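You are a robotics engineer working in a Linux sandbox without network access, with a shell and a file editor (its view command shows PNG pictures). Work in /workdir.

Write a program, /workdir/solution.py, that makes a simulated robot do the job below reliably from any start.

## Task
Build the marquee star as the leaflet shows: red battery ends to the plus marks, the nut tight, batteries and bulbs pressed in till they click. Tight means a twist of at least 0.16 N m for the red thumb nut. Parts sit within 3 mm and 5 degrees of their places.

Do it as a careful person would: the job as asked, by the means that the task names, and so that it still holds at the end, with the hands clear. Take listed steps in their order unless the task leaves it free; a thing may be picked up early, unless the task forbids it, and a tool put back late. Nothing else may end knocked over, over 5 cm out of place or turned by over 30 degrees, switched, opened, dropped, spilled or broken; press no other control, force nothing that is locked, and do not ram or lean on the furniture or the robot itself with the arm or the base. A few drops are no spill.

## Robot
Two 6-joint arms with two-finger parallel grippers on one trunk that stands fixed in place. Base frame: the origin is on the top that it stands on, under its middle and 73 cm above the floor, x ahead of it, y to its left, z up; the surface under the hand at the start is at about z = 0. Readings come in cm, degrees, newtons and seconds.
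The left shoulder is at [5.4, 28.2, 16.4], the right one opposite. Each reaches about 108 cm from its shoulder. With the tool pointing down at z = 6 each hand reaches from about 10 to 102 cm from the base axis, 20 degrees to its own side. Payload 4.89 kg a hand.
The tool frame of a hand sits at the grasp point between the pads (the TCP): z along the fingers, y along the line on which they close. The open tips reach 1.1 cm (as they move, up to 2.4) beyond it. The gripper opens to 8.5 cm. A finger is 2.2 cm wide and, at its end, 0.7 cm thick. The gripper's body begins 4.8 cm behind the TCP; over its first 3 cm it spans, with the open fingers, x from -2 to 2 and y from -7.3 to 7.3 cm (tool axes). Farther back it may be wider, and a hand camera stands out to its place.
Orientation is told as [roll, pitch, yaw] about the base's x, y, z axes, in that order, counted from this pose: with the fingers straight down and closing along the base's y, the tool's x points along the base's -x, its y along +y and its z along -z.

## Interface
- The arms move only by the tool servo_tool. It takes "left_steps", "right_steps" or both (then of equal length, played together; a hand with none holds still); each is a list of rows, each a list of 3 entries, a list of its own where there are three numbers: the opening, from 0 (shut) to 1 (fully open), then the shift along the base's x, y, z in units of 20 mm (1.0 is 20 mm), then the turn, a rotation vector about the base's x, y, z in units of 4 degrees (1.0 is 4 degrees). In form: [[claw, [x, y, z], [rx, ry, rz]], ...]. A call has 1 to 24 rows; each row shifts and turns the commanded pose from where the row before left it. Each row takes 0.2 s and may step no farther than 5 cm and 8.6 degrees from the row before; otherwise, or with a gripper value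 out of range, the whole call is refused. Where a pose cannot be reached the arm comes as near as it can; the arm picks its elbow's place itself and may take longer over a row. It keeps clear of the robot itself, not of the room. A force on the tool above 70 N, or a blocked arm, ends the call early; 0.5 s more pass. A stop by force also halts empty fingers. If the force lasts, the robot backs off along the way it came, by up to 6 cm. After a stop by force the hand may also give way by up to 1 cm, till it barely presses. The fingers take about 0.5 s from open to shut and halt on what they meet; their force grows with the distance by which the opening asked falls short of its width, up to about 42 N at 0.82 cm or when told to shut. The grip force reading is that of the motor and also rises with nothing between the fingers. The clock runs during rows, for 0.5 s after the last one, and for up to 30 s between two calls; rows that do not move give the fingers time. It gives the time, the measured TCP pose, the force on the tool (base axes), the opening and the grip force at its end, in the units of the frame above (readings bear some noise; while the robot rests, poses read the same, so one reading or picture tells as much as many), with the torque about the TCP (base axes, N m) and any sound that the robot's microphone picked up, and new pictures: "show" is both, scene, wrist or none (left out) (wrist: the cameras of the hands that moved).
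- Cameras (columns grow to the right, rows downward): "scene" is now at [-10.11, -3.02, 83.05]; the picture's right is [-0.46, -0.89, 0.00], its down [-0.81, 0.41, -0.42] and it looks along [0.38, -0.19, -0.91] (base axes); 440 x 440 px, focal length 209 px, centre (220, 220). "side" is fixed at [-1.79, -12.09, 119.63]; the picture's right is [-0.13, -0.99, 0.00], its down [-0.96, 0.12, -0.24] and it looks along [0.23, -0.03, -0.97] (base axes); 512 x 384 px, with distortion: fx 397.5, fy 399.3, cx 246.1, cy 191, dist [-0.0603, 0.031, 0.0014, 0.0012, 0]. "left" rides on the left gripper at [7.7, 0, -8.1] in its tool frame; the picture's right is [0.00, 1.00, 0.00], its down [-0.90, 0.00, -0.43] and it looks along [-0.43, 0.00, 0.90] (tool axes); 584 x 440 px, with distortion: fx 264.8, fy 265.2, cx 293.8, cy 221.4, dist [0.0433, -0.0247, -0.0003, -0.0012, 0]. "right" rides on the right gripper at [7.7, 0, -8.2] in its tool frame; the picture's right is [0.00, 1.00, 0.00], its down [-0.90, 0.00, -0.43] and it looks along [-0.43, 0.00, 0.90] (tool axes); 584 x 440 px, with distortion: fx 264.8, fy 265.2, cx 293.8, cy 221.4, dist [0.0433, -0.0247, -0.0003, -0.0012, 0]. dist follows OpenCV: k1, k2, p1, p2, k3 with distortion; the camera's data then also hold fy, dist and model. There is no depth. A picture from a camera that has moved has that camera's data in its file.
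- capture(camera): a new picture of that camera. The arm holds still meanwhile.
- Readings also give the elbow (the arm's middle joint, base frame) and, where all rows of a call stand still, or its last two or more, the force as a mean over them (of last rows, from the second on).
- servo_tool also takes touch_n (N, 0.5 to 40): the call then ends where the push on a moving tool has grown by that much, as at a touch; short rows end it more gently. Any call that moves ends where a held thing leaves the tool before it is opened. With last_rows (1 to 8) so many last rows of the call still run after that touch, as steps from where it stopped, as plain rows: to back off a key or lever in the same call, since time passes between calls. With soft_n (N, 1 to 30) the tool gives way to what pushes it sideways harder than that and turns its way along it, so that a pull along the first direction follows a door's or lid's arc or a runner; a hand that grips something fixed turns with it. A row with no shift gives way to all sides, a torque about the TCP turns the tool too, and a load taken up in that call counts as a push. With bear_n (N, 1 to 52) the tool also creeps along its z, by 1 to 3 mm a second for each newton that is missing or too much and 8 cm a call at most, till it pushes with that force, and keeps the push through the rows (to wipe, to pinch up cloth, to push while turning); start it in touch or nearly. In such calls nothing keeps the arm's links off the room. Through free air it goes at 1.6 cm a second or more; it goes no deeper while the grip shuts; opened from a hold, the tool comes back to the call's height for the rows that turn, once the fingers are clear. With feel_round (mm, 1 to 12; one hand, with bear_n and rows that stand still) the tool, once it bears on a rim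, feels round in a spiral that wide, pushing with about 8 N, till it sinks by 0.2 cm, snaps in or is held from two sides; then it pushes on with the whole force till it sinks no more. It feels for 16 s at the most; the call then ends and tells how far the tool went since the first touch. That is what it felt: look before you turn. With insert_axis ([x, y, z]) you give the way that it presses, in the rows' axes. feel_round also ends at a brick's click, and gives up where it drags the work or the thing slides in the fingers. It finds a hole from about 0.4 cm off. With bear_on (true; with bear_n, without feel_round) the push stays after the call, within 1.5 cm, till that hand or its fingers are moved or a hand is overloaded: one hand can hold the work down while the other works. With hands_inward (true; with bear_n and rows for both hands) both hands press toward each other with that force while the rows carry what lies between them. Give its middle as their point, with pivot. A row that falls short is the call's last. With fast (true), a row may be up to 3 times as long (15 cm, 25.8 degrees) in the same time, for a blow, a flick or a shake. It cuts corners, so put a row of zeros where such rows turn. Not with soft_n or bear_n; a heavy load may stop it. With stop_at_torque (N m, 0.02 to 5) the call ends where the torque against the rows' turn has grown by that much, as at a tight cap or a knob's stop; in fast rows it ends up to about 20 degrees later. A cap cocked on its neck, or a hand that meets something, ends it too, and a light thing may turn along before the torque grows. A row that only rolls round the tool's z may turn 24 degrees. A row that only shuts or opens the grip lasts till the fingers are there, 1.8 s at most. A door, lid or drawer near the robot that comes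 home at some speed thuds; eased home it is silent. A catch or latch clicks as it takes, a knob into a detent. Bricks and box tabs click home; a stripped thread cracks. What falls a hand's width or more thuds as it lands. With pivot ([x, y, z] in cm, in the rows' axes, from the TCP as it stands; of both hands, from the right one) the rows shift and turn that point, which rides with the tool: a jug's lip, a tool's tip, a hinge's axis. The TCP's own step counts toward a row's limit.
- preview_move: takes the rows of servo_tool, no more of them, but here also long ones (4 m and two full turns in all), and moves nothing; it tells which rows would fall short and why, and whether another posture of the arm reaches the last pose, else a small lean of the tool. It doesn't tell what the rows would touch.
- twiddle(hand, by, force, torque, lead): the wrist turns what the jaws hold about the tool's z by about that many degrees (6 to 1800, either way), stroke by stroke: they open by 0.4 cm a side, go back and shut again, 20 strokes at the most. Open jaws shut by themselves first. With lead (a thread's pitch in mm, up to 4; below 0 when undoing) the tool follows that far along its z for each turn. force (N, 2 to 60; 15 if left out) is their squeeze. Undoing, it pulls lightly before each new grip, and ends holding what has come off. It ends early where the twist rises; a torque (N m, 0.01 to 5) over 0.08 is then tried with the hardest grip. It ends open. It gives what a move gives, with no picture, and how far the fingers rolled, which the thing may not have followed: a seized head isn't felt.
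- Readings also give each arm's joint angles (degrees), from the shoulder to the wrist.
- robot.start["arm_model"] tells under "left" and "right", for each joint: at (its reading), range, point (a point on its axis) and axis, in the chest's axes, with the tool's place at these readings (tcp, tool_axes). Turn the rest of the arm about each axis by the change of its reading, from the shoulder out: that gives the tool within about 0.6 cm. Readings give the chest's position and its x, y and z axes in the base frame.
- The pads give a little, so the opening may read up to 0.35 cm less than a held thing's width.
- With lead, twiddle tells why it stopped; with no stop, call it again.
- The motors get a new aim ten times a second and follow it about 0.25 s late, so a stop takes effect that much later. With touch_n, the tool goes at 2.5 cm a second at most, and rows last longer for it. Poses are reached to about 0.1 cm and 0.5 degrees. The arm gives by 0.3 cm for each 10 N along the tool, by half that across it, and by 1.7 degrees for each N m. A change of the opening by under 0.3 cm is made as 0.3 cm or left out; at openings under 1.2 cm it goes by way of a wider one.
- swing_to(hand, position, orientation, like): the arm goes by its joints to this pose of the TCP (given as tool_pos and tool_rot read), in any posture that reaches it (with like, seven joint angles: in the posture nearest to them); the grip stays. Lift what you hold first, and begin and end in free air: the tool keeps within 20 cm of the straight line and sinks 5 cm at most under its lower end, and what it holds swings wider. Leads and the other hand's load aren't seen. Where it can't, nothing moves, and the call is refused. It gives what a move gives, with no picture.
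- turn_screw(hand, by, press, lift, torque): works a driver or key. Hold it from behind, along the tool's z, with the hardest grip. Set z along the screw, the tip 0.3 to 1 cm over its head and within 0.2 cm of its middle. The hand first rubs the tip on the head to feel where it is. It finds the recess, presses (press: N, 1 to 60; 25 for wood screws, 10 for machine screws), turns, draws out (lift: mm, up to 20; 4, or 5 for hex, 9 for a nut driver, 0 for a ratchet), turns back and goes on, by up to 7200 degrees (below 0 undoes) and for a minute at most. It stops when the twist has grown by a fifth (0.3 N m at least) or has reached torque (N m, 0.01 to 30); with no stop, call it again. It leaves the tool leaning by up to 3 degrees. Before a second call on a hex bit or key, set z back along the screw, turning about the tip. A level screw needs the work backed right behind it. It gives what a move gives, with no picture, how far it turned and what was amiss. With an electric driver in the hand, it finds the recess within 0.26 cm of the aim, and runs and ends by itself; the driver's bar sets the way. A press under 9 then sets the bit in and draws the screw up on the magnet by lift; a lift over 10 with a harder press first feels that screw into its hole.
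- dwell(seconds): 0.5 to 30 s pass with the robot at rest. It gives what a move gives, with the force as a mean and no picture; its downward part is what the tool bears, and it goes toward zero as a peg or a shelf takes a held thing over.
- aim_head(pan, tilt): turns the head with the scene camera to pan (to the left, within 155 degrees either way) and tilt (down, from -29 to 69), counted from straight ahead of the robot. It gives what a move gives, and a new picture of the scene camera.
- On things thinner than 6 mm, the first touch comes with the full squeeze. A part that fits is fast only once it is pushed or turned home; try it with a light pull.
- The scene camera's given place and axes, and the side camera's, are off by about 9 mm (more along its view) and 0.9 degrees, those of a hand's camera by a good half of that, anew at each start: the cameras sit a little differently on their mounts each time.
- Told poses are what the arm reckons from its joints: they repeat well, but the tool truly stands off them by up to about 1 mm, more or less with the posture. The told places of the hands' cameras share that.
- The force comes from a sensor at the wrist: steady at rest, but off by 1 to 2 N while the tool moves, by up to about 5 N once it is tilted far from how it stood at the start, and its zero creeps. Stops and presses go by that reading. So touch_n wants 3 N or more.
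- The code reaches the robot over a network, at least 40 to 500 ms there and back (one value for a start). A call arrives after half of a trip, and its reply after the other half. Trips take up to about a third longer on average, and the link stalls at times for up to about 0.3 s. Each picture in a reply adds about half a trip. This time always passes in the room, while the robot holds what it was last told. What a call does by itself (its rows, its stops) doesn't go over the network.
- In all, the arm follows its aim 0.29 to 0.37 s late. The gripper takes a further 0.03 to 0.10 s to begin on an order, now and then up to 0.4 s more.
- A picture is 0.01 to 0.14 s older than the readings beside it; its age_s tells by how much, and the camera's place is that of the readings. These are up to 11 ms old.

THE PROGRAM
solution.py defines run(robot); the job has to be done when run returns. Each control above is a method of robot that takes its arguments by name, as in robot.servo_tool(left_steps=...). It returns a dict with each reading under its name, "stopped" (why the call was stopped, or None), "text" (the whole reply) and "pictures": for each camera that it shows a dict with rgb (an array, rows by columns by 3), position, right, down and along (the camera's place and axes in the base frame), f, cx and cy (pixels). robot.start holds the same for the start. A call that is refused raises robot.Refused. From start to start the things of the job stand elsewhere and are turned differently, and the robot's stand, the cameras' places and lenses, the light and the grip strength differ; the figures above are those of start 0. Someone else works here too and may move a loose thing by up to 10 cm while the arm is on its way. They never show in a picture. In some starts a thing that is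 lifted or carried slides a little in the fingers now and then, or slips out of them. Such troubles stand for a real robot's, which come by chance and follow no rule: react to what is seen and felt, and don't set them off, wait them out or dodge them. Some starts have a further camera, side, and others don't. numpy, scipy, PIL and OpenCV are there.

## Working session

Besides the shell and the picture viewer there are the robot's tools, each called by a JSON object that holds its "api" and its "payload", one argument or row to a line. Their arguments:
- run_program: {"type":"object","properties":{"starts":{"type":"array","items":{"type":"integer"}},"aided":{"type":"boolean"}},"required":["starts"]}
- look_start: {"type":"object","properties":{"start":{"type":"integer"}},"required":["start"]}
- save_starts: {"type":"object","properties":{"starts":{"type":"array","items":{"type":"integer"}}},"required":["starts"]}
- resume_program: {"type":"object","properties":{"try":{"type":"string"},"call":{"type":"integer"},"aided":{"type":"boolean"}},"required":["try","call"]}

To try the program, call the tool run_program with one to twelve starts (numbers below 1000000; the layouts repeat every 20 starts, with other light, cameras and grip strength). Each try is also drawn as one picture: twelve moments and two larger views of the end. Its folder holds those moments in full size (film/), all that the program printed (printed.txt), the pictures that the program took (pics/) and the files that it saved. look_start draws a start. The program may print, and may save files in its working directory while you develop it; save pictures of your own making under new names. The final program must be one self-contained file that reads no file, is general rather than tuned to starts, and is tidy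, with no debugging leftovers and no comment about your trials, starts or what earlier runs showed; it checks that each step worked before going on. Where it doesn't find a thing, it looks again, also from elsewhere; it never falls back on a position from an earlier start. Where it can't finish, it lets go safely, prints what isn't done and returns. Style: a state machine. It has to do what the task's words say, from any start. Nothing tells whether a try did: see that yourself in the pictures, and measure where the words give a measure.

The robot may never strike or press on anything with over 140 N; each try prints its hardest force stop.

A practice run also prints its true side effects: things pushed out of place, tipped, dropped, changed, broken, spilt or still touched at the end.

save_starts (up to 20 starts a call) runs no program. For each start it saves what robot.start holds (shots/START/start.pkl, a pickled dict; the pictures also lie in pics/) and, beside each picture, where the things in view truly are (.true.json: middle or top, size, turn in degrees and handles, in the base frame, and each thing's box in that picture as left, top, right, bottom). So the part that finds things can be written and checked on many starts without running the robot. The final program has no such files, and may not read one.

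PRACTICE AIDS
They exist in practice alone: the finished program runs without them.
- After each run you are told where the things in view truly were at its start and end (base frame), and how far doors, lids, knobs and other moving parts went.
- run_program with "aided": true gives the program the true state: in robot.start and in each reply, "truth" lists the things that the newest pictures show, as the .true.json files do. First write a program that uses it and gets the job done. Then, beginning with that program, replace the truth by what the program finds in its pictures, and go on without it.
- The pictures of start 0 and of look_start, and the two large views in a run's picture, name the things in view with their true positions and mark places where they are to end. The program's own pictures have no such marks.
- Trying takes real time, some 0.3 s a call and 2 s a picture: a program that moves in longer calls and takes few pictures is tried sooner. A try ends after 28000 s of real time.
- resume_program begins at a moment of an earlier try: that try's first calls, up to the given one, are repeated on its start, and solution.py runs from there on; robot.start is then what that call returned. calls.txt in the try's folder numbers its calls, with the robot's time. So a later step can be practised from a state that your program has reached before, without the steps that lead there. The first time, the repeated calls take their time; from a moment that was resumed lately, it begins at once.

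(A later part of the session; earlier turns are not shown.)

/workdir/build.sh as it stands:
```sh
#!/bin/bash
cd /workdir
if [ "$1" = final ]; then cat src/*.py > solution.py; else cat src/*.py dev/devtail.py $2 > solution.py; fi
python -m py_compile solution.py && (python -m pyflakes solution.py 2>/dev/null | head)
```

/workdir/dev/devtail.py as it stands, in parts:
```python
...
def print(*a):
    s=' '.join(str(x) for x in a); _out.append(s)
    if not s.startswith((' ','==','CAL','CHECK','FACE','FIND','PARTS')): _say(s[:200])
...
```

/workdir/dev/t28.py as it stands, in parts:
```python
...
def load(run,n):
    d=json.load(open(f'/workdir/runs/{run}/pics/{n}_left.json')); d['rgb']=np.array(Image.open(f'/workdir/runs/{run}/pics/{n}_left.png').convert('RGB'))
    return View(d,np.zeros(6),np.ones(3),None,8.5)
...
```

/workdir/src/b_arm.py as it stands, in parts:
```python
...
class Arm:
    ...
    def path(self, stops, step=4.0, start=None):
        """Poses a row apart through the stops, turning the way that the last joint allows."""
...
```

{"api": "run_program", "payload": {
  "starts": [101,102,103,104,106,107,109,110,111,114,116,117],
  "aided": false
}}

```text
start 101: the program ran to its end; ended at 1381 s after 600 calls; force stops 0; side effects: none; picture: runs/023_start101/film.png
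truly, at the start (base frame, cm): battery keeper middle [25.2, 15.5, 1.9], turned -90.0 degrees; star face middle [30.8, -59.7, 1.8], turned -117.0 degrees; glitter rosette middle [44.3, -3.0, 1.4], turned 54.0 degrees; teal battery middle [22.1, 28.9, 0.7], turned -139.0 degrees; teal battery middle [48.5, 28.6, 0.7], turned -9.0 degrees; red thumb nut middle [53.4, 13.9, 1.6], turned -112.0 degrees; red bulb middle [17.0, 7.2, 0.9], turned -158.0 degrees; red bulb middle [31.5, 28.2, 0.9], turned 155.0 degrees; red bulb middle [50.9, 2.9, 1.8], turned 138.0 degrees; red bulb middle [49.4, 17.6, 1.8], turned 55.0 degrees; red bulb middle [19.2, -2.7, 1.6], turned -150.0 degrees; gold bulb middle [29.6, -2.6, 1.8], turned 157.0 degrees; gold bulb middle [39.9, 23.0, 0.9], turned 118.0 degrees; gold bulb middle [31.7, 22.7, 0.9], turned 103.0 degrees; gold bulb middle [24.9, 2.9, 1.8], turned 75.0 degrees; gold bulb middle [23.4, 20.4, 1.6], turned 69.0 degrees
truly, at the end (base frame, cm): battery keeper middle [33.2, -21.9, 3.0], turned -89.0 degrees; star face middle [34.4, -21.9, 4.2], turned -89.0 degrees; glitter rosette middle [33.1, -21.9, 5.5], turned 36.0 degrees; teal battery middle [31.1, -22.0, 2.1], turned -88.0 degrees; teal battery middle [35.3, -21.9, 2.1], turned -90.0 degrees; red thumb nut middle [33.2, -21.9, 6.6], turned -171.0 degrees; red bulb middle [28.7, -25.3, 4.0], turned -148.0 degrees; red bulb middle [28.6, -18.7, 4.0], turned 92.0 degrees; red bulb middle [34.8, -16.6, 4.0], turned 76.0 degrees; red bulb middle [35.0, -27.2, 4.0], turned 103.0 degrees; red bulb middle [38.8, -21.8, 4.0], turned 31.0 degrees; gold bulb middle [25.5, -16.5, 4.0], turned 90.0 degrees; gold bulb middle [36.3, -30.8, 4.0], turned 105.0 degrees; gold bulb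 middle [35.9, -12.9, 4.0], turned 120.0 degrees; gold bulb middle [25.7, -27.6, 4.0], turned 3.0 degrees; gold bulb middle [42.6, -21.7, 4.0], turned 60.0 degrees
first battery: the fingers did not close on the battery as expected
gold bulb 3: the fingers met something above the gold bulb
gold bulb 4: the fingers met something above the gold bulb
gold bulb 5: the fingers met something above the gold bulb
The star is built.

start 102: the program ran to its end; ended at 1219 s after 510 calls; force stops 0; side effects: none; picture: runs/023_start102/film.png
truly, at the start (base frame, cm): battery keeper middle [25.2, 5.5, 1.9], turned -90.0 degrees; star face middle [25.4, -65.4, 1.8], turned 40.0 degrees; glitter rosette middle [52.1, -3.3, 1.4], turned 136.0 degrees; teal battery middle [43.1, -1.0, 1.6], turned -77.0 degrees; teal battery middle [34.1, 9.5, 1.6], turned 171.0 degrees; red thumb nut middle [43.2, 18.2, 0.7], turned 179.0 degrees; red bulb middle [35.8, 3.6, 1.8], turned 169.0 degrees; red bulb middle [21.6, 15.2, 0.9], turned 15.0 degrees; red bulb middle [17.1, -0.4, 0.9], turned 150.0 degrees; red bulb middle [49.2, -9.8, 1.8], turned 94.0 degrees; red bulb middle [53.8, 6.2, 1.8], turned 65.0 degrees; gold bulb middle [30.3, -6.2, 1.8], turned 140.0 degrees; gold bulb middle [34.5, 16.0, 0.9], turned 109.0 degrees; gold bulb middle [42.7, -11.9, 1.8], turned 45.0 degrees; gold bulb middle [19.2, -18.9, 1.3], turned 127.0 degrees; gold bulb middle [43.0, 13.9, 0.9], turned 129.0 degrees
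truly, at the end (base frame, cm): battery keeper middle [33.2, -32.2, 3.0], turned -91.0 degrees; star face middle [32.1, -31.4, 4.2], turned 53.0 degrees; glitter rosette middle [33.1, -32.2, 5.5], turned 96.0 degrees; teal battery middle [31.1, -32.1, 2.1], turned -91.0 degrees; teal battery middle [35.3, -32.2, 2.1], turned -91.0 degrees; red thumb nut middle [33.2, -32.1, 6.6], turned 119.0 degrees; red bulb middle [38.8, -32.2, 4.0], turned 59.0 degrees; red bulb middle [28.7, -28.8, 4.0], turned 60.0 degrees; red bulb middle [34.8, -37.5, 4.0], turned 48.0 degrees; red bulb middle [28.6, -35.3, 4.0], turned 61.0 degrees; red bulb middle [35.0, -26.8, 4.0], turned 73.0 degrees; gold bulb middle [36.2, -23.2, 4.0], turned 75.0 degrees; gold bulb middle [25.7, -26.5, 4.0], turned 94.0 degrees; gold bulb middle [25.5, -37.5, 4.0], turned 103.0 degrees; gold bulb middle [42.6, -32.3, 4.0], turned 90.0 degrees; gold bulb middle [35.9, -41.1, 4.0], turned -166.0 degrees
The star is built.

start 103: the program ran to its end; ended at 1302 s after 515 calls; force stops 0; side effects: none; picture: runs/023_start103/film.png
truly, at the start (base frame, cm): battery keeper middle [25.2, 5.5, 1.9], turned -90.0 degrees; star face middle [25.3, -63.4, 1.8], turned -112.0 degrees; glitter rosette middle [49.1, -3.5, 1.4], turned 131.0 degrees; teal battery middle [32.8, 17.0, 0.7], turned -159.0 degrees; teal battery middle [26.0, -6.4, 1.6], turned 76.0 degrees; red thumb nut middle [52.6, 5.9, 1.6], turned 165.0 degrees; red bulb middle [15.7, -10.9, 0.9], turned -135.0 degrees; red bulb middle [27.5, 0.6, 1.8], turned 128.0 degrees; red bulb middle [18.8, -1.5, 1.5], turned 153.0 degrees; red bulb middle [35.7, 12.2, 0.9], turned 57.0 degrees; red bulb middle [49.1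, 15.8, 0.9], turned -84.0 degrees; gold bulb middle [25.7, 14.1, 0.9], turned 60.0 degrees; gold bulb middle [35.0, -9.4, 1.8], turned 149.0 degrees; gold bulb middle [48.7, -15.7, 1.8], turned -81.0 degrees; gold bulb middle [42.8, -13.1, 1.8], turned 105.0 degrees; gold bulb middle [43.6, 10.7, 1.3], turned 43.0 degrees
truly, at the end (base frame, cm): battery keeper middle [33.2, -31.9, 3.0], turned -89.0 degrees; star face middle [34.4, -31.8, 4.2], turned -89.0 degrees; glitter rosette middle [33.3, -31.9, 5.5], turned 99.0 degrees; teal battery middle [35.3, -31.9, 2.1], turned -90.0 degrees; teal battery middle [31.1, -32.0, 2.1], turned -89.0 degrees; red thumb nut middle [33.2, -31.9, 6.6], turned -163.0 degrees; red bulb middle [28.7, -35.3, 4.0], turned -150.0 degrees; red bulb middle [34.8, -26.6, 4.0], turned 74.0 degrees; red bulb middle [35.0, -37.2, 4.0], turned 75.0 degrees; red bulb middle [38.8, -31.8, 4.0], turned 151.0 degrees; red bulb middle [28.6, -28.7, 4.0], turned 61.0 degrees; gold bulb middle [36.3, -40.8, 4.0], turned 105.0 degrees; gold bulb middle [42.6, -31.7, 4.0], turned 74.0 degrees; gold bulb middle [25.5, -26.5, 4.0], turned 134.0 degrees; gold bulb middle [25.7, -37.6, 4.0], turned 138.0 degrees; gold bulb middle [35.9, -22.9, 4.0], turned 105.0 degrees
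The star is built.

start 104: the program ran to its end; ended at 1214 s after 473 calls; force stops 0; side effects: none; picture: runs/023_start104/film.png
truly, at the start (base frame, cm): battery keeper middle [25.2, 15.5, 1.9], turned -90.0 degrees; star face middle [29.3, -59.9, 1.8], turned 129.0 degrees; glitter rosette middle [50.5, 16.6, 1.4], turned -178.0 degrees; teal battery middle [35.6, 26.4, 0.7], turned 12.0 degrees; teal battery middle [12.9, -2.8, 0.7], turned -59.0 degrees; red thumb nut middle [38.5, 21.2, 0.7], turned -24.0 degrees; red bulb middle [47.8, 8.4, 1.8], turned -110.0 degrees; red bulb middle [52.1, 2.2, 1.8], turned -93.0 degrees; red bulb middle [49.2, -2.1, 1.8], turned -130.0 degrees; red bulb middle [18.8, -8.3, 0.9], turned -131.0 degrees; red bulb middle [28.9, 7.3, 1.8], turned -170.0 degrees; gold bulb middle [44.6, 2.3, 1.8], turned -23.0 degrees; gold bulb middle [52.1, 23.8, 0.9], turned 70.0 degrees; gold bulb middle [23.8, 23.6, 0.9], turned 62.0 degrees; gold bulb middle [52.6, 8.9, 1.8], turned -28.0 degrees; gold bulb middle [43.1, 23.3, 0.9], turned -146.0 degrees
truly, at the end (base frame, cm): battery keeper middle [33.2, -21.8, 3.0], turned -90.0 degrees; star face middle [32.2, -22.5, 4.2], turned 126.0 degrees; glitter rosette middle [33.3, -21.8, 5.5], turned 133.0 degrees; teal battery middle [35.3, -21.9, 2.1], turned -90.0 degrees; teal battery middle [31.1, -21.9, 2.1], turned -89.0 degrees; red thumb nut middle [33.2, -21.9, 6.6], turned -23.0 degrees; red bulb middle [28.7, -18.6, 4.0], turned 58.0 degrees; red bulb middle [34.9, -27.2, 4.0], turned 89.0 degrees; red bulb middle [28.7, -25.2, 4.0], turned 31.0 degrees; red bulb middle [38.8, -21.9, 4.0], turned 75.0 degrees; red bulb middle [34.9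, -16.5, 4.0], turned 75.0 degrees; gold bulb middle [25.6, -27.4, 4.0], turned 75.0 degrees; gold bulb middle [42.6, -21.8, 4.0], turned 76.0 degrees; gold bulb middle [25.6, -16.3, 4.0], turned 73.0 degrees; gold bulb middle [36.1, -30.8, 4.0], turned 89.0 degrees; gold bulb middle [36.1, -12.9, 4.0], turned 75.0 degrees
The star is built.

start 106: the program ran to its end; ended at 1333 s after 514 calls; force stops 0; side effects: none; picture: runs/023_start106/film.png
truly, at the start (base frame, cm): battery keeper middle [25.2, 5.5, 1.9], turned -90.0 degrees; star face middle [24.4, -61.5, 1.8], turned -7.0 degrees; glitter rosette middle [45.4, 19.6, 0.5], turned -154.0 degrees; teal battery middle [29.1, 19.2, 0.7], turned -179.0 degrees; teal battery middle [36.2, -0.6, 1.6], turned 12.0 degrees; red thumb nut middle [41.4, 7.9, 1.6], turned 89.0 degrees; red bulb middle [36.6, 3.9, 1.8], turned 51.0 degrees; red bulb middle [23.7, -15.0, 1.8], turned 151.0 degrees; red bulb middle [45.0, -0.5, 1.8], turned -13.0 degrees; red bulb middle [20.4, 10.9, 1.5], turned 58.0 degrees; red bulb middle [53.2, -4.5, 1.8], turned -163.0 degrees; gold bulb middle [43.8, -11.5, 1.8], turned -61.0 degrees; gold bulb middle [33.8, -5.8, 1.8], turned 88.0 degrees; gold bulb middle [46.2, 13.8, 0.9], turned 88.0 degrees; gold bulb middle [49.5, -7.4, 1.8], turned 19.0 degrees; gold bulb middle [23.2, 10.7, 1.3], turned 162.0 degrees
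truly, at the end (base frame, cm): battery keeper middle [33.2, -32.1, 3.0], turned -91.0 degrees; star face middle [33.6, -30.9, 4.2], turned -20.0 degrees; glitter rosette middle [33.1, -32.0, 5.5], turned 153.0 degrees; teal battery middle [35.3, -32.1, 2.1], turned -93.0 degrees; teal battery middle [31.1, -32.0, 2.1], turned -92.0 degrees; red thumb nut middle [33.2, -32.1, 6.6], turned 40.0 degrees; red bulb middle [38.8, -32.3, 4.0], turned 104.0 degrees; red bulb middle [28.6, -35.2, 4.0], turned 75.0 degrees; red bulb middle [28.8, -28.6, 4.0], turned 89.0 degrees; red bulb middle [35.1, -26.8, 4.0], turned 71.0 degrees; red bulb middle [34.7, -37.4, 4.0], turned 72.0 degrees; gold bulb middle [25.4, -37.3, 4.0], turned 77.0 degrees; gold bulb middle [42.6, -32.4, 4.0], turned -7.0 degrees; gold bulb middle [35.8, -41.1, 4.0], turned 106.0 degrees; gold bulb middle [25.8, -26.3, 4.0], turned 75.0 degrees; gold bulb middle [36.4, -23.2, 4.0], turned -14.0 degrees
The star is built.

start 107: the program ran to its end; ended at 1273 s after 508 calls; force stops 0; side effects: none; picture: runs/023_start107/film.png
truly, at the start (base frame, cm): battery keeper middle [25.2, 15.5, 1.9], turned -90.0 degrees; star face middle [27.7, -59.2, 1.8], turned 169.0 degrees; glitter rosette middle [45.9, 28.6, 0.5], turned -157.0 degrees; teal battery middle [17.3, -2.4, 0.7], turned -40.0 degrees; teal battery middle [38.6, 22.3, 1.1], turned 101.0 degrees; red thumb nut middle [31.5, 3.3, 1.6], turned -47.0 degrees; red bulb middle [17.9, 10.8, 0.9], turned -177.0 degrees; red bulb middle [49.3, 12.6, 1.8], turned 46.0 degrees; red bulb middle [43.3, -3.6, 1.8], turned 177.0 degrees; red bulb middle [23.9, 25.7, 0.9], turned 139.0 degrees; red bulb middle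 [26.3, 4.9, 1.8], turned 128.0 degrees; gold bulb middle [50.0, 1.9, 1.8], turned 151.0 degrees; gold bulb middle [30.7, 24.3, 0.9], turned 146.0 degrees; gold bulb middle [30.7, 9.1, 1.8], turned -22.0 degrees; gold bulb middle [34.6, -4.5, 1.8], turned 150.0 degrees; gold bulb middle [19.0, 6.2, 1.3], turned 130.0 degrees
truly, at the end (base frame, cm): battery keeper middle [33.1, -21.9, 3.0], turned -89.0 degrees; star face middle [33.5, -23.0, 4.2], turned -161.0 degrees; glitter rosette middle [33.1, -21.9, 5.5], turned 144.0 degrees; teal battery middle [31.1, -21.9, 2.1], turned -91.0 degrees; teal battery middle [35.3, -21.9, 2.1], turned -90.0 degrees; red thumb nut middle [33.2, -21.9, 6.6], turned -34.0 degrees; red bulb middle [34.8, -16.6, 4.0], turned -164.0 degrees; red bulb middle [34.9, -27.2, 4.0], turned 106.0 degrees; red bulb middle [28.7, -25.2, 4.0], turned 31.0 degrees; red bulb middle [28.6, -18.7, 4.0], turned 91.0 degrees; red bulb middle [38.8, -21.8, 4.0], turned 91.0 degrees; gold bulb middle [36.2, -30.8, 4.0], turned 74.0 degrees; gold bulb middle [36.0, -12.9, 4.0], turned -122.0 degrees; gold bulb middle [42.6, -21.8, 4.0], turned 75.0 degrees; gold bulb middle [25.6, -27.5, 4.0], turned 106.0 degrees; gold bulb middle [25.5, -16.5, 4.0], turned 106.0 degrees
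The star is built.

start 109: the program ran to its end; ended at 1216 s after 534 calls; force stops 0; side effects: none; picture: runs/023_start109/film.png
truly, at the start (base frame, cm): battery keeper middle [25.2, 15.5, 1.9], turned -90.0 degrees; star face middle [30.6, -55.6, 1.8], turned 103.0 degrees; glitter rosette middle [26.0, 10.5, 1.4], turned -105.0 degrees; teal battery middle [18.8, -12.9, 0.7], turned 93.0 degrees; teal battery middle [18.5, 23.6, 0.7], turned 51.0 degrees; red thumb nut middle [39.7, 1.5, 1.6], turned 1.0 degrees; red bulb middle [45.3, 0.7, 1.8], turned 94.0 degrees; red bulb middle [40.5, 23.6, 0.9], turned 47.0 degrees; red bulb middle [38.7, 27.6, 0.9], turned 115.0 degrees; red bulb middle [31.7, 23.0, 0.9], turned 34.0 degrees; red bulb middle [44.6, 14.7, 1.8], turned 111.0 degrees; gold bulb middle [42.8, 21.7, 0.9], turned 112.0 degrees; gold bulb middle [48.3, 22.8, 0.9], turned 100.0 degrees; gold bulb middle [26.2, 2.5, 1.8], turned -117.0 degrees; gold bulb middle [34.8, 25.6, 0.9], turned 159.0 degrees; gold bulb middle [47.3, 8.8, 1.8], turned -119.0 degrees
truly, at the end (base frame, cm): battery keeper middle [33.2, -22.1, 3.0], turned -91.0 degrees; star face middle [32.2, -22.9, 4.2], turned 126.0 degrees; glitter rosette middle [33.1, -22.2, 5.5], turned -33.0 degrees; teal battery middle [35.3, -22.2, 2.1], turned -91.0 degrees; teal battery middle [31.1, -22.1, 2.1], turned -90.0 degrees; red thumb nut middle [33.2, -22.2, 6.6], turned -86.0 degrees; red bulb middle [28.7, -18.8, 4.0], turned 60.0 degrees; red bulb middle [38.8, -22.2, 4.0], turned 60.0 degrees; red bulb middle [35.0, -16.8, 4.0], turned 76.0 degrees; red bulb middle [34.9, -27.5, 4.0], turned -103.0 degrees; red bulb middle [28.7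, -25.4, 4.0], turned 31.0 degrees; gold bulb middle [25.7, -16.6, 4.0], turned -32.0 degrees; gold bulb middle [42.6, -22.2, 4.0], turned -30.0 degrees; gold bulb middle [25.6, -27.6, 4.0], turned 104.0 degrees; gold bulb middle [36.2, -13.2, 4.0], turned 105.0 degrees; gold bulb middle [36.0, -31.1, 4.0], turned 109.0 degrees
The star is built.

start 110: the program ran to its end; ended at 1479 s after 587 calls; force stops 3, the hardest at 72 N; side effects: none; picture: runs/023_start110/film.png
truly, at the start (base frame, cm): battery keeper middle [25.2, 15.5, 1.9], turned -90.0 degrees; star face middle [25.2, -56.9, 1.8], turned -176.0 degrees; glitter rosette middle [36.4, 24.9, 0.5], turned -112.0 degrees; teal battery middle [21.7, -5.0, 1.6], turned 6.0 degrees; teal battery middle [29.0, -5.7, 1.6], turned 154.0 degrees; red thumb nut middle [30.0, 22.4, 0.7], turned -160.0 degrees; red bulb middle [36.0, 15.1, 1.8], turned -150.0 degrees; red bulb middle [44.5, 23.0, 0.9], turned 68.0 degrees; red bulb middle [54.0, 7.0, 1.8], turned 81.0 degrees; red bulb middle [24.5, 26.0, 0.9], turned 77.0 degrees; red bulb middle [37.3, 4.3, 1.8], turned 162.0 degrees; gold bulb middle [28.1, 7.9, 1.8], turned 152.0 degrees; gold bulb middle [46.1, -3.4, 1.8], turned 16.0 degrees; gold bulb middle [38.2, 8.6, 1.8], turned -103.0 degrees; gold bulb middle [32.5, 13.6, 1.8], turned -37.0 degrees; gold bulb middle [52.6, 13.5, 1.8], turned -58.0 degrees
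truly, at the end (base frame, cm): battery keeper middle [32.9, -21.9, 3.0], turned -91.0 degrees; star face middle [33.2, -23.1, 4.2], turned -161.0 degrees; glitter rosette middle [32.9, -21.9, 5.5], turned -164.0 degrees; teal battery middle [35.0, -21.9, 2.1], turned -89.0 degrees; teal battery middle [30.8, -21.9, 2.1], turned -89.0 degrees; red thumb nut middle [32.9, -21.9, 6.6], turned 118.0 degrees; red bulb middle [34.5, -16.6, 4.0], turned 104.0 degrees; red bulb middle [28.4, -25.3, 4.0], turned 46.0 degrees; red bulb middle [38.5, -21.9, 4.0], turned 61.0 degrees; red bulb middle [34.6, -27.2, 4.0], turned 89.0 degrees; red bulb middle [28.3, -18.7, 4.0], turned 118.0 degrees; gold bulb middle [25.2, -16.5, 4.0], turned 105.0 degrees; gold bulb middle [25.3, -27.5, 4.0], turned 58.0 degrees; gold bulb middle [42.3, -21.8, 4.0], turned 74.0 degrees; gold bulb middle [35.7, -13.0, 4.0], turned 75.0 degrees; gold bulb middle [35.9, -30.8, 4.0], turned 132.0 degrees
star face: the star face does not lie in the tray
star face: the star face does not lie in the tray
The star is built.

start 111: the program ran to its end; ended at 1211 s after 501 calls; force stops 0; side effects: none; picture: runs/023_start111/film.png
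truly, at the start (base frame, cm): battery keeper middle [25.2, 15.5, 1.9], turned -90.0 degrees; star face middle [29.1, -56.3, 1.8], turned 114.0 degrees; glitter rosette middle [41.5, 28.5, 0.5], turned 168.0 degrees; teal battery middle [19.9, 2.7, 1.6], turned 64.0 degrees; teal battery middle [27.0, 0.1, 1.6], turned 72.0 degrees; red thumb nut middle [30.6, 21.0, 0.9], turned 102.0 degrees; red bulb middle [37.6, 22.1, 0.9], turned 47.0 degrees; red bulb middle [47.6, 16.5, 1.8], turned -154.0 degrees; red bulb middle [42.8, 13.4, 1.8], turned -47.0 degrees; red bulb middle [48.7, -0.2, 1.8], turned -112.0 degrees; red bulb middle [33.1, 10.1, 1.8], turned 3.0 degrees; gold bulb middle [29.0, 26.4, 0.9], turned 84.0 degrees; gold bulb middle [22.4, 20.7, 1.3], turned 127.0 degrees; gold bulb middle [44.1, 7.1, 1.8], turned -79.0 degrees; gold bulb middle [43.9, 1.7, 1.8], turned -122.0 degrees; gold bulb middle [32.6, 15.7, 1.8], turned 152.0 degrees
truly, at the end (base frame, cm): battery keeper middle [33.3, -22.0, 3.0], turned -91.0 degrees; star face middle [32.3, -22.7, 4.2], turned 126.0 degrees; glitter rosette middle [33.4, -22.0, 5.5], turned 104.0 degrees; teal battery middle [35.5, -22.0, 2.1], turned -91.0 degrees; teal battery middle [31.3, -22.0, 2.1], turned -90.0 degrees; red thumb nut middle [33.4, -22.0, 6.6], turned 64.0 degrees; red bulb middle [39.0, -22.0, 4.0], turned 91.0 degrees; red bulb middle [28.8, -18.7, 4.0], turned 60.0 degrees; red bulb middle [35.1, -27.3, 4.0], turned 106.0 degrees; red bulb middle [28.8, -25.3, 4.0], turned 31.0 degrees; red bulb middle [35.1, -16.7, 4.0], turned 47.0 degrees; gold bulb middle [25.8, -16.4, 4.0], turned 76.0 degrees; gold bulb middle [36.3, -13.1, 4.0], turned 76.0 degrees; gold bulb middle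 [36.2, -30.9, 4.0], turned 44.0 degrees; gold bulb middle [25.7, -27.5, 4.0], turned 45.0 degrees; gold bulb middle [42.8, -22.0, 4.0], turned 31.0 degrees
The star is built.

start 114: the program ran to its end; ended at 1230 s after 514 calls; force stops 0; side effects: none; picture: runs/023_start114/film.png
truly, at the start (base frame, cm): battery keeper middle [25.2, 15.5, 1.9], turned -90.0 degrees; star face middle [28.8, -56.8, 1.8], turned -18.0 degrees; glitter rosette middle [44.7, -4.1, 1.4], turned -83.0 degrees; teal battery middle [23.7, -0.1, 1.6], turned -88.0 degrees; teal battery middle [42.6, 2.8, 1.6], turned 18.0 degrees; red thumb nut middle [41.7, 12.7, 1.6], turned 169.0 degrees; red bulb middle [18.6, 9.4, 0.9], turned -165.0 degrees; red bulb middle [27.8, 1.4, 1.8], turned 51.0 degrees; red bulb middle [29.7, 10.4, 1.8], turned 107.0 degrees; red bulb middle [22.5, 26.9, 0.9], turned 154.0 degrees; red bulb middle [52.5, 13.2, 1.8], turned 95.0 degrees; gold bulb middle [31.9, 22.1, 0.9], turned 173.0 degrees; gold bulb middle [38.0, -1.1, 1.8], turned 100.0 degrees; gold bulb middle [40.9, 24.3, 0.9], turned -81.0 degrees; gold bulb middle [26.8, 6.9, 1.8], turned 90.0 degrees; gold bulb middle [18.0, 23.9, 0.9], turned 154.0 degrees
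truly, at the end (base frame, cm): battery keeper middle [33.2, -21.8, 3.0], turned -90.0 degrees; star face middle [33.6, -20.6, 4.2], turned -18.0 degrees; glitter rosette middle [33.3, -21.8, 5.5], turned -102.0 degrees; teal battery middle [35.4, -21.9, 2.1], turned -91.0 degrees; teal battery middle [31.2, -21.9, 2.1], turned -90.0 degrees; red thumb nut middle [33.3, -21.9, 6.6], turned 108.0 degrees; red bulb middle [35.0, -16.5, 4.0], turned 43.0 degrees; red bulb middle [28.7, -25.2, 4.0], turned 59.0 degrees; red bulb middle [38.9, -21.9, 4.0], turned 105.0 degrees; red bulb middle [28.7, -18.6, 4.0], turned 92.0 degrees; red bulb middle [35.0, -27.2, 4.0], turned 73.0 degrees; gold bulb middle [36.1, -30.8, 4.0], turned 76.0 degrees; gold bulb middle [42.7, -21.9, 4.0], turned 47.0 degrees; gold bulb middle [25.7, -16.3, 4.0], turned 75.0 degrees; gold bulb middle [36.2, -12.9, 4.0], turned 76.0 degrees; gold bulb middle [25.6, -27.4, 4.0], turned 77.0 degrees
The star is built.

start 116: the program ran to its end; ended at 1328 s after 494 calls; force stops 0; side effects: none; picture: runs/023_start116/film.png
truly, at the start (base frame, cm): battery keeper middle [25.2, 5.5, 1.9], turned -90.0 degrees; star face middle [30.0, -65.3, 1.8], turned -114.0 degrees; glitter rosette middle [43.4, 1.5, 1.4], turned 14.0 degrees; teal battery middle [21.2, -8.2, 1.6], turned -12.0 degrees; teal battery middle [20.7, 1.5, 1.6], turned -166.0 degrees; red thumb nut middle [29.2, 19.8, 0.7], turned -135.0 degrees; red bulb middle [39.3, -10.5, 1.8], turned 152.0 degrees; red bulb middle [18.0, 13.0, 0.9], turned 111.0 degrees; red bulb middle [42.9, 7.7, 1.8], turned 129.0 degrees; red bulb middle [32.6, 14.5, 0.9], turned 157.0 degrees; red bulb middle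 [44.9, 14.4, 0.9], turned 171.0 degrees; gold bulb middle [36.2, -17.1, 1.8], turned -137.0 degrees; gold bulb middle [49.2, -2.5, 1.8], turned 95.0 degrees; gold bulb middle [21.4, -3.8, 1.8], turned 49.0 degrees; gold bulb middle [53.6, 6.8, 1.8], turned 58.0 degrees; gold bulb middle [27.4, 1.9, 1.8], turned -45.0 degrees
truly, at the end (base frame, cm): battery keeper middle [33.3, -32.0, 3.0], turned -91.0 degrees; star face middle [34.5, -32.1, 4.2], turned -91.0 degrees; glitter rosette middle [33.3, -32.0, 5.5], turned -18.0 degrees; teal battery middle [31.2, -32.0, 2.1], turned -90.0 degrees; teal battery middle [35.4, -32.1, 2.1], turned -91.0 degrees; red thumb nut middle [33.3, -32.0, 6.6], turned 165.0 degrees; red bulb middle [28.7, -35.2, 4.0], turned 47.0 degrees; red bulb middle [28.8, -28.7, 4.0], turned 60.0 degrees; red bulb middle [35.0, -37.4, 4.0], turned 107.0 degrees; red bulb middle [38.9, -32.1, 4.0], turned 91.0 degrees; red bulb middle [35.1, -26.7, 4.0], turned 89.0 degrees; gold bulb middle [25.8, -26.4, 4.0], turned 75.0 degrees; gold bulb middle [42.7, -32.2, 4.0], turned -1.0 degrees; gold bulb middle [25.6, -37.4, 4.0], turned 106.0 degrees; gold bulb middle [36.4, -23.1, 4.0], turned 180.0 degrees; gold bulb middle [36.1, -41.0, 4.0], turned 72.0 degrees
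star face: the fingers did not close on the boss of the star face
The star is built.

start 117: the program ran to its end; ended at 1295 s after 527 calls; force stops 0; side effects: none; picture: runs/023_start117/film.png
truly, at the start (base frame, cm): battery keeper middle [25.2, 15.5, 1.9], turned -90.0 degrees; star face middle [34.1, -59.8, 1.8], turned -61.0 degrees; glitter rosette middle [47.6, 3.0, 1.4], turned -140.0 degrees; teal battery middle [25.6, 9.7, 1.6], turned -9.0 degrees; teal battery middle [22.2, 19.8, 1.6], turned 0.0 degrees; red thumb nut middle [48.0, 28.8, 0.7], turned 132.0 degrees; red bulb middle [44.7, -3.8, 1.8], turned 91.0 degrees; red bulb middle [28.8, 21.7, 0.9], turned 49.0 degrees; red bulb middle [15.5, -1.5, 0.9], turned -111.0 degrees; red bulb middle [51.2, 15.1, 1.8], turned 44.0 degrees; red bulb middle [18.4, 6.7, 0.9], turned 169.0 degrees; gold bulb middle [45.2, 9.8, 1.8], turned 18.0 degrees; gold bulb middle [37.4, 25.6, 0.9], turned 62.0 degrees; gold bulb middle [43.5, 26.1, 0.9], turned 72.0 degrees; gold bulb middle [31.9, 4.5, 1.8], turned 157.0 degrees; gold bulb middle [26.5, 26.3, 0.9], turned 141.0 degrees
truly, at the end (base frame, cm): battery keeper middle [33.1, -22.1, 3.0], turned -91.0 degrees; star face middle [34.3, -22.0, 4.2], turned -90.0 degrees; glitter rosette middle [33.1, -22.0, 5.5], turned -172.0 degrees; teal battery middle [31.0, -22.1, 2.1], turned -90.0 degrees; teal battery middle [35.2, -22.1, 2.1], turned -89.0 degrees; red thumb nut middle [33.1, -22.1, 6.6], turned 58.0 degrees; red bulb middle [28.5, -18.8, 4.0], turned 58.0 degrees; red bulb middle [34.8, -16.8, 4.0], turned 103.0 degrees; red bulb middle [28.6, -25.4, 4.0], turned -149.0 degrees; red bulb middle [34.8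, -27.4, 4.0], turned 90.0 degrees; red bulb middle [38.7, -22.1, 4.0], turned 148.0 degrees; gold bulb middle [25.5, -27.6, 4.0], turned 74.0 degrees; gold bulb middle [36.0, -31.0, 4.0], turned 88.0 degrees; gold bulb middle [25.5, -16.6, 4.0], turned 104.0 degrees; gold bulb middle [36.0, -13.1, 4.0], turned 74.0 degrees; gold bulb middle [42.5, -22.1, 4.0], turned 29.0 degrees
The star is built.
```

```bash
cd /workdir && md5sum solution.py && ls runs/023_start110 && head -c 600 runs/023_start110/calls.txt && grep -n -i -E "force|stop" runs/023_start110/calls.txt | head -40; ls runs/023_start110/pics | wc -l
```

```text
8c92177c97f300868debf58bdd9ff0d7  solution.py
calls.txt
film
film.png
pics
printed.txt
solution.py
1 4.7 s servo_tool
2 6.7 s servo_tool
3 6.8 s preview_move
4 10.2 s servo_tool
5 10.4 s preview_move
6 14.8 s servo_tool
7 15.3 s preview_move
8 18.9 s servo_tool
9 19.6 s preview_move
10 23.8 s servo_tool
11 24.5 s preview_move
12 28.4 s servo_tool
13 29.4 s preview_move
14 29.6 s preview_move
15 29.6 s preview_move
16 33.4 s servo_tool
17 34.7 s preview_move
18 38.8 s servo_tool
19 39.0 s preview_move
20 41.5 s servo_tool
21 41.7 s preview_move
22 44.2 s servo_tool
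23 44.4 s preview_move
24 46.8 s servo_tool
25 46.9 s preview_move
26 49.5 s servo_tool
27 49.6 s preview_move
28 52.2 s servo_t208
```

View /workdir/runs/023_start110/film.png

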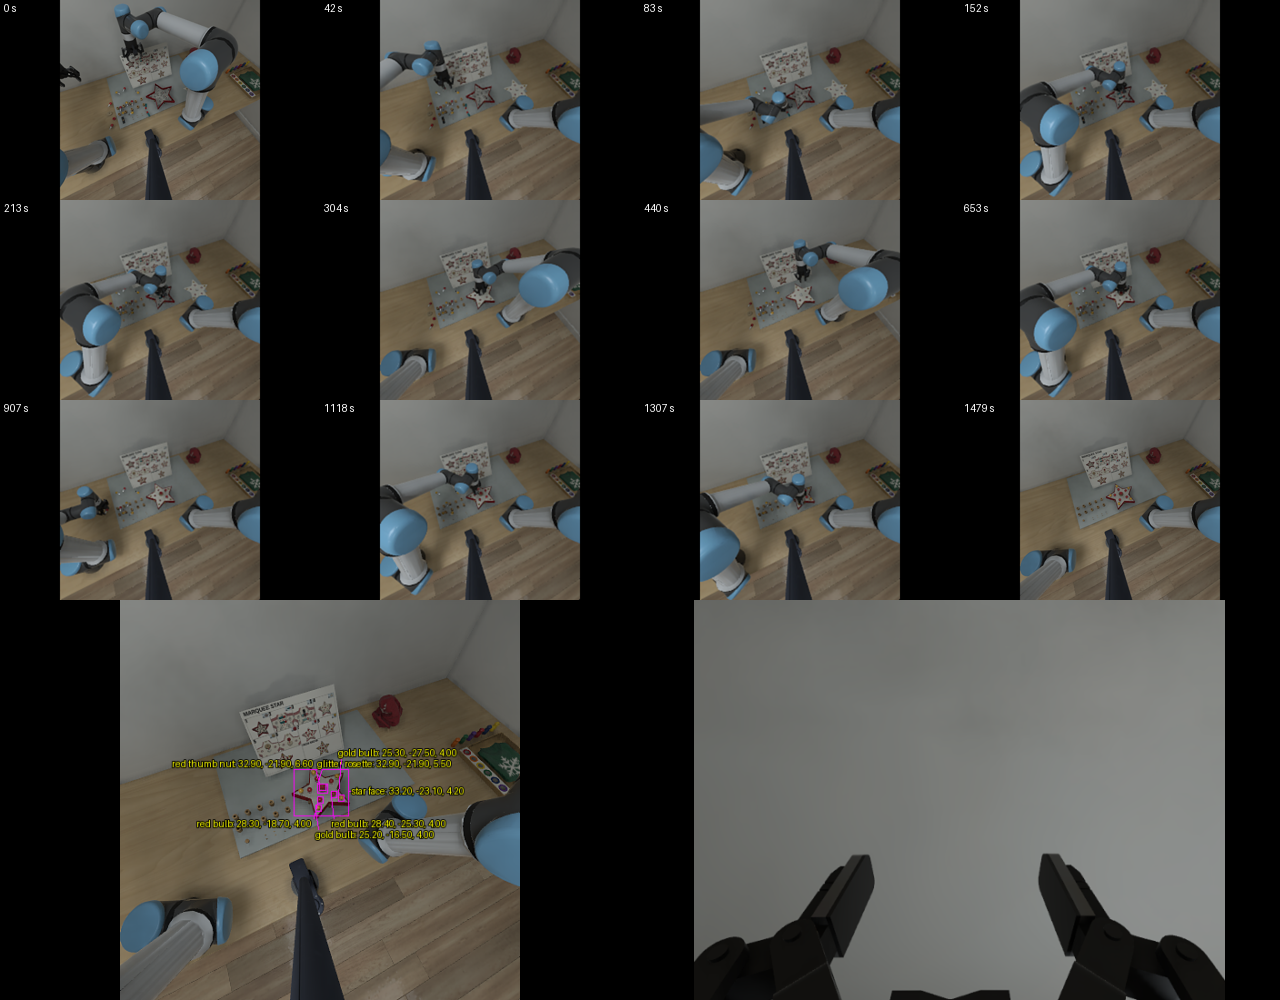

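```bash
cd /workdir && awk '$2>255 && $2<520' runs/023_start110/calls.txt | grep -v preview | tr '\n' ';' | sed 's/servo_tool/sv/g'; echo; ls runs/023_start110/pics | grep right | grep png | tr '\n' ' '; cat resume.sh; sed -n 1,80p dev/devtail.py
```

```text
114 257.4 s sv;116 262.5 s sv;118 266.7 s sv;120 272.0 s sv;122 275.9 s sv;124 278.6 s sv;125 280.2 s sv;133 283.5 s sv;134 288.2 s sv;135 290.1 s sv;136 292.6 s sv;137 297.6 s sv;138 298.9 s sv;139 303.8 s sv;140 311.0 s sv;141 312.3 s sv;142 323.7 s sv;143 324.9 s sv;144 342.3 s sv;145 343.6 s sv;146 361.0 s sv;147 362.6 s sv;148 364.7 s sv;150 367.2 s sv;151 368.8 s sv;152 370.2 s sv;153 371.3 s sv;155 373.8 s sv;156 375.4 s sv;158 377.9 s sv;160 380.5 s sv;161 382.1 s sv;163 384.8 s sv;164 389.8 s sv;165 390.9 s sv;166 392.9 s sv;167 394.4 s sv;168 395.8 s sv;169 398.0 s sv;170 417.8 s sv;171 418.9 s sv;172 424.5 s sv;173 425.8 s sv;174 428.1 s sv;175 429.5 s sv;176 432.5 s sv;177 433.6 s sv;178 435.8 s sv;180 438.2 s sv;181 439.9 s sv;182 441.2 s sv;183 442.4 s sv;185 444.8 s sv;186 446.4 s sv;188 448.9 s sv;190 451.7 s sv;191 453.3 s sv;193 456.0 s sv;194 460.7 s sv;195 461.9 s sv;196 463.8 s sv;197 465.4 s sv;198 466.7 s sv;199 469.3 s sv;200 475.7 s sv;201 477.1 s sv;202 494.4 s sv;203 495.6 s sv;204 496.8 s sv;205 498.9 s sv;207 501.4 s sv;208 503.1 s sv;210 506.2 s sv;211 510.8 s sv;212 514.9 s sv;214 519.2 s sv;
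000_right.png 140_right.png 142_right.png 145_right.png 147_right.png 149_right.png 152_right.png 154_right.png 155_right.png 168_right.png 185_right.png 186_right.png 190_right.png 191_right.png 193_right.png 195_right.png 197_right.png 203_right.png 217_right.png 218_right.png 223_right.png 224_right.png 226_right.png 228_right.png 229_right.png 236_right.png 247_right.png 248_right.png #!/bin/bash
# usage: resume.sh RUN CALL [stop after step]
cd /workdir
python - "$@" <<'P'
import pickle,sys,base64
S=pickle.load(open(f'runs/{sys.argv[1]}/states.pkl','rb')); n=int(sys.argv[2]); d=S[n]; d['n']=n
open('dev/resume.py','w').write(f"\nimport base64\nRESUME=pickle.loads(base64.b64decode({base64.b64encode(pickle.dumps(d))!r}))\nSTOP_AFTER={sys.argv[3] if len(sys.argv)>3 else None!r}\n")
P
./build.sh dev dev/resume.py


# ---- development logging
import pickle, time, traceback
np.set_printoptions(suppress=True, precision=2, linewidth=170)
_out=[]; _say=print
def print(*a):
    s=' '.join(str(x) for x in a); _out.append(s)
    if not s.startswith((' ','==','CAL','CHECK','FACE','FIND','PARTS')): _say(s[:200])
LOG=[]; TAG=['']; ROB=[None]
class Logged:
    def __init__(s,r):
        s._r=r; s.start=r.start; s.Refused=r.Refused; s.n=0; s.truth=r.start.get('truth'); s.t=0; ROB[0]=s
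    def __getattr__(s,name):
        f=getattr(s._r,name)
        def call(**kw):
            try: rep=f(**kw)
            except s.Refused as e:
                print('    REFUSED',name,str(e)[:200]); raise
            s.n+=1
            light={k:v for k,v in rep.items() if k!='pictures'}
            light['pictures']={c:{a:b for a,b in p.items() if a!='rgb'} for c,p in rep.get('pictures',{}).items()}
            LOG.append((s.n,TAG[0],name,kw,light))
            s.t=rep.get('t',s.t)
            if rep.get('truth'): s.truth=rep['truth']
            extra=[l for l in rep['text'].split('\n') if not l.startswith(('left_','right_','chest','head','t:','stops so','left joints','right joints','every row'))]
            side='right' if 'right_steps' in kw else 'left'
            opts={k:v for k,v in kw.items() if k in('touch_n','bear_n','feel_round','stop_at_torque')}
            if name=='preview_move':
                if extra: print(f'    [{s.n}] no:',' | '.join(extra)[:110])
            elif extra or opts or (name=='servo_tool' and len(kw[side+'_steps'])==1):
                print(f'    [{s.n} {s.t}]',opts or name[:7],rep.get(side+'_tool_pos'),'F',rep.get(side+'_wrist_force'),'w',rep.get(side+'_grip_width'),' | '.join(extra)[:300].replace("the force on the tool changed by as much as was asked; the commanded pose now lies on the row's line, as far along as the tool got",'touch'))
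            return rep
        return call
def rep(a,tag=''): print(f'  {tag} [{a.robot.n}]',a.pose.p,a.reading('tool_rot'),'F',a.reading('wrist_force'),'M',a.reading('moment'),'w',a.width,a.reading('gripper_force'))
NAMES={'keeper':'battery keeper','battery':'teal battery','nut':'red thumb nut','rosette':'glitter rosette','red bulb':'red bulb','gold bulb':'gold bulb','face':'star face'}
def truth_of(p):
    T=[t for t in ROB[0].truth or [] if t['name']==NAMES[p.kind]]
    if not T: return ''
    c=p.at(-1.2) if p.kind in BULBS else p.centre
    t=min(T,key=lambda t:norm(c-t['centre']))
    return f"true {t['centre']} err {c-t['centre']} tilt {t.get('tilt')} yaw {t['yaw']} z {t.get('foot_top_z')}"
def _wrap_state(name):
    f=getattr(Job,name)
    def g(self):
        TAG[0]=f"{self.step.name if self.step else ''}:{name}"
        if name!='next_step': print(f'== {TAG[0]} [{ROB[0].n} {ROB[0].t}]')
        r=f(self)
        if name=='locate' and self.step.kind!='face' and r is State.TAKE: p=self.step.part; print('  part',p.centre,p.axis,round(p.score,2),truth_of(p))
        if name=='check': print('  goal',self.step.goal.centre,truth_of(self.step.goal))
        return r
    setattr(Job,name,g)
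for _s in State:
    if _s is not State.END: _wrap_state(_s.name.lower())
_lih=Worker.look_in_hand
def look_in_hand(self,view):
    b=self.held; _lih(self,view); h=self.held; p=h.carried(self.arm.pose)
    print(f'  inhand [{ROB[0].n}]',h.centre,h.axis,'moved',h.centre-b.centre,round(angle_between(h.axis,b.axis),1),'s',round(h.score,2),'lean,yaw',norm(lean_and_yaw(self.arm.pose.R)[0]).round(),lean_and_yaw(self.arm.pose.R)[1].round(),truth_of(p))
    LOG.append((ROB[0].n,'inhand','note',{'before':(b.kind,b.centre,b.axis),'after':(h.centre,h.axis,h.score)},{'pictures':{}}))
Worker.look_in_hand=look_in_hand
def _after(cls,name,show):
    f=getattr(cls,name)
    def g(self,*a,**k):
        r=f(self,*a,**k); print(show(self,r,*a)); return r
    setattr(cls,name,g)
_after(Step,'touch_top',lambda s,r:f'CHECK top {s.name} {r}')
_after(KeeperStep,'askew',lambda s,r:f'CHECK askew {r}')
_after(FaceStep,'measure',lambda s,r,*a:f'FACE {r and (r.p,rotation_vector(r.R))}')
_after(Job,'calibrate',lambda s,r,side,*a:f'CAL {side} {s.arms[side].mount} {s.bench.star}')
_after(Job,'survey',lambda s,r,*a:f'PARTS {sorted(p.kind[:3] for p in s.bench.loose)}')
_after(Bench,'track',lambda s,r,*a:f'  TRACK {s.tray.from_base(s.star.origin)} {s.star.yaw-s.tray.yaw:.2f}')
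RESUME=None; STATES={}; STOP_AFTER=None
def _dump(job):
    P=lambda L:[(p.kind,p.centre,p.axis,p.score) for p in L]
    STATES[ROB[0].n]=dict(model=ROB[0].start['arm_model'],left=len(job.steps),active=job.active,
        arms={s:(a.mount,a.gains,tuple(a.aim),a.aim_weight,a.opening) for s,a in job.arms.items()},
        benches={s:((w.bench.tray.origin,w.bench.tray.yaw),(w.bench.star.origin,w.bench.star.yaw),P(w.bench.loose),P(w.bench.fitted),w.bench.face_on) for s,w in job.workers.items()})
_ns=Job.next_step
def next_step(self):
    _dump(self); print(f'== next [{ROB[0].n}]')
```

```bash
cd /workdir && python - <<'E'
import cv2,glob,json,numpy as np,os
d='runs/023_start110/pics/'
fs=sorted(glob.glob(d+'*_right.png'),key=lambda f:int(os.path.basename(f).split('_')[0]))
print([os.path.basename(f) for f in fs])
for f in fs:
    j=json.load(open(f[:-4]+'.json')); print(os.path.basename(f), np.round(j.get('position',[0]),1), {k:j[k] for k in j if k in('t','age_s')})
sel=[f for f in fs if int(os.path.basename(f).split('_')[0])>=168][:16]
ims=[]
for f in sel:
    im=cv2.imread(f); im=cv2.resize(im,(438,330)); cv2.putText(im,os.path.basename(f),(5,20),0,0.6,(0,255,255),2); ims.append(im)
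while len(ims)%4: ims.append(0*ims[0])
cv2.imwrite('/tmp/m.png',np.vstack([np.hstack(ims[i:i+4]) for i in range(0,len(ims),4)]))
E
```

```text
['000_right.png', '140_right.png', '142_right.png', '145_right.png', '147_right.png', '149_right.png', '152_right.png', '154_right.png', '155_right.png', '168_right.png', '185_right.png', '186_right.png', '190_right.png', '191_right.png', '193_right.png', '195_right.png', '197_right.png', '203_right.png', '217_right.png', '218_right.png', '223_right.png', '224_right.png', '226_right.png', '228_right.png', '229_right.png', '236_right.png', '247_right.png', '248_right.png']
000_right.png [ 47.3 -10.8  39.4] {'age_s': 0.049}
140_right.png [ 38.7 -22.   25.3] {'age_s': 0.045}
142_right.png [ 32.6 -19.8  22.9] {'age_s': 0.038}
145_right.png [ 23.4 -21.   25. ] {'age_s': 0.041}
147_right.png [ 32.6 -18.6  25.8] {'age_s': 0.037}
149_right.png [ 33.1 -33.8  35. ] {'age_s': 0.054}
152_right.png [ 31.2 -54.   32. ] {'age_s': 0.046}
154_right.png [ 25.  -51.   25.2] {'age_s': 0.046}
155_right.png [ 25.1 -60.   25.3] {'age_s': 0.029}
168_right.png [ 27.3 -21.9  21.3] {'age_s': 0.023}
185_right.png [ 33.2 -17.3  25.7] {'age_s': 0.054}
186_right.png [ 33.2 -26.2  25.8] {'age_s': 0.037}
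190_right.png [ 33.1 -17.2  25.8] {'age_s': 0.023}
191_right.png [ 33.2 -26.3  25.7] {'age_s': 0.039}
193_right.png [ 33.  -21.9  32.1] {'age_s': 0.052}
195_right.png [ 33.  -17.4  28.5] {'age_s': 0.036}
197_right.png [ 33.  -26.4  28.5] {'age_s': 0.042}
203_right.png [ 25.6 -21.8  19.6] {'age_s': 0.046}
217_right.png [ 33.3 -17.2  25.7] {'age_s': 0.055}
218_right.png [ 33.2 -26.2  25.8] {'age_s': 0.028}
223_right.png [ 33.2 -17.3  25.8] {'age_s': 0.037}
224_right.png [ 33.2 -26.3  25.8] {'age_s': 0.043}
226_right.png [ 32.8 -21.6  32. ] {'age_s': 0.053}
228_right.png [ 32.7 -17.1  28.5] {'age_s': 0.047}
229_right.png [ 32.8 -26.1  28.4] {'age_s': 0.053}
236_right.png [ 25.5 -21.8  19.6] {'age_s': 0.043}
247_right.png [ 33.2 -17.2  25.8] {'age_s': 0.041}
248_right.png [ 33.2 -26.2  25.8] {'age_s': 0.042}
```

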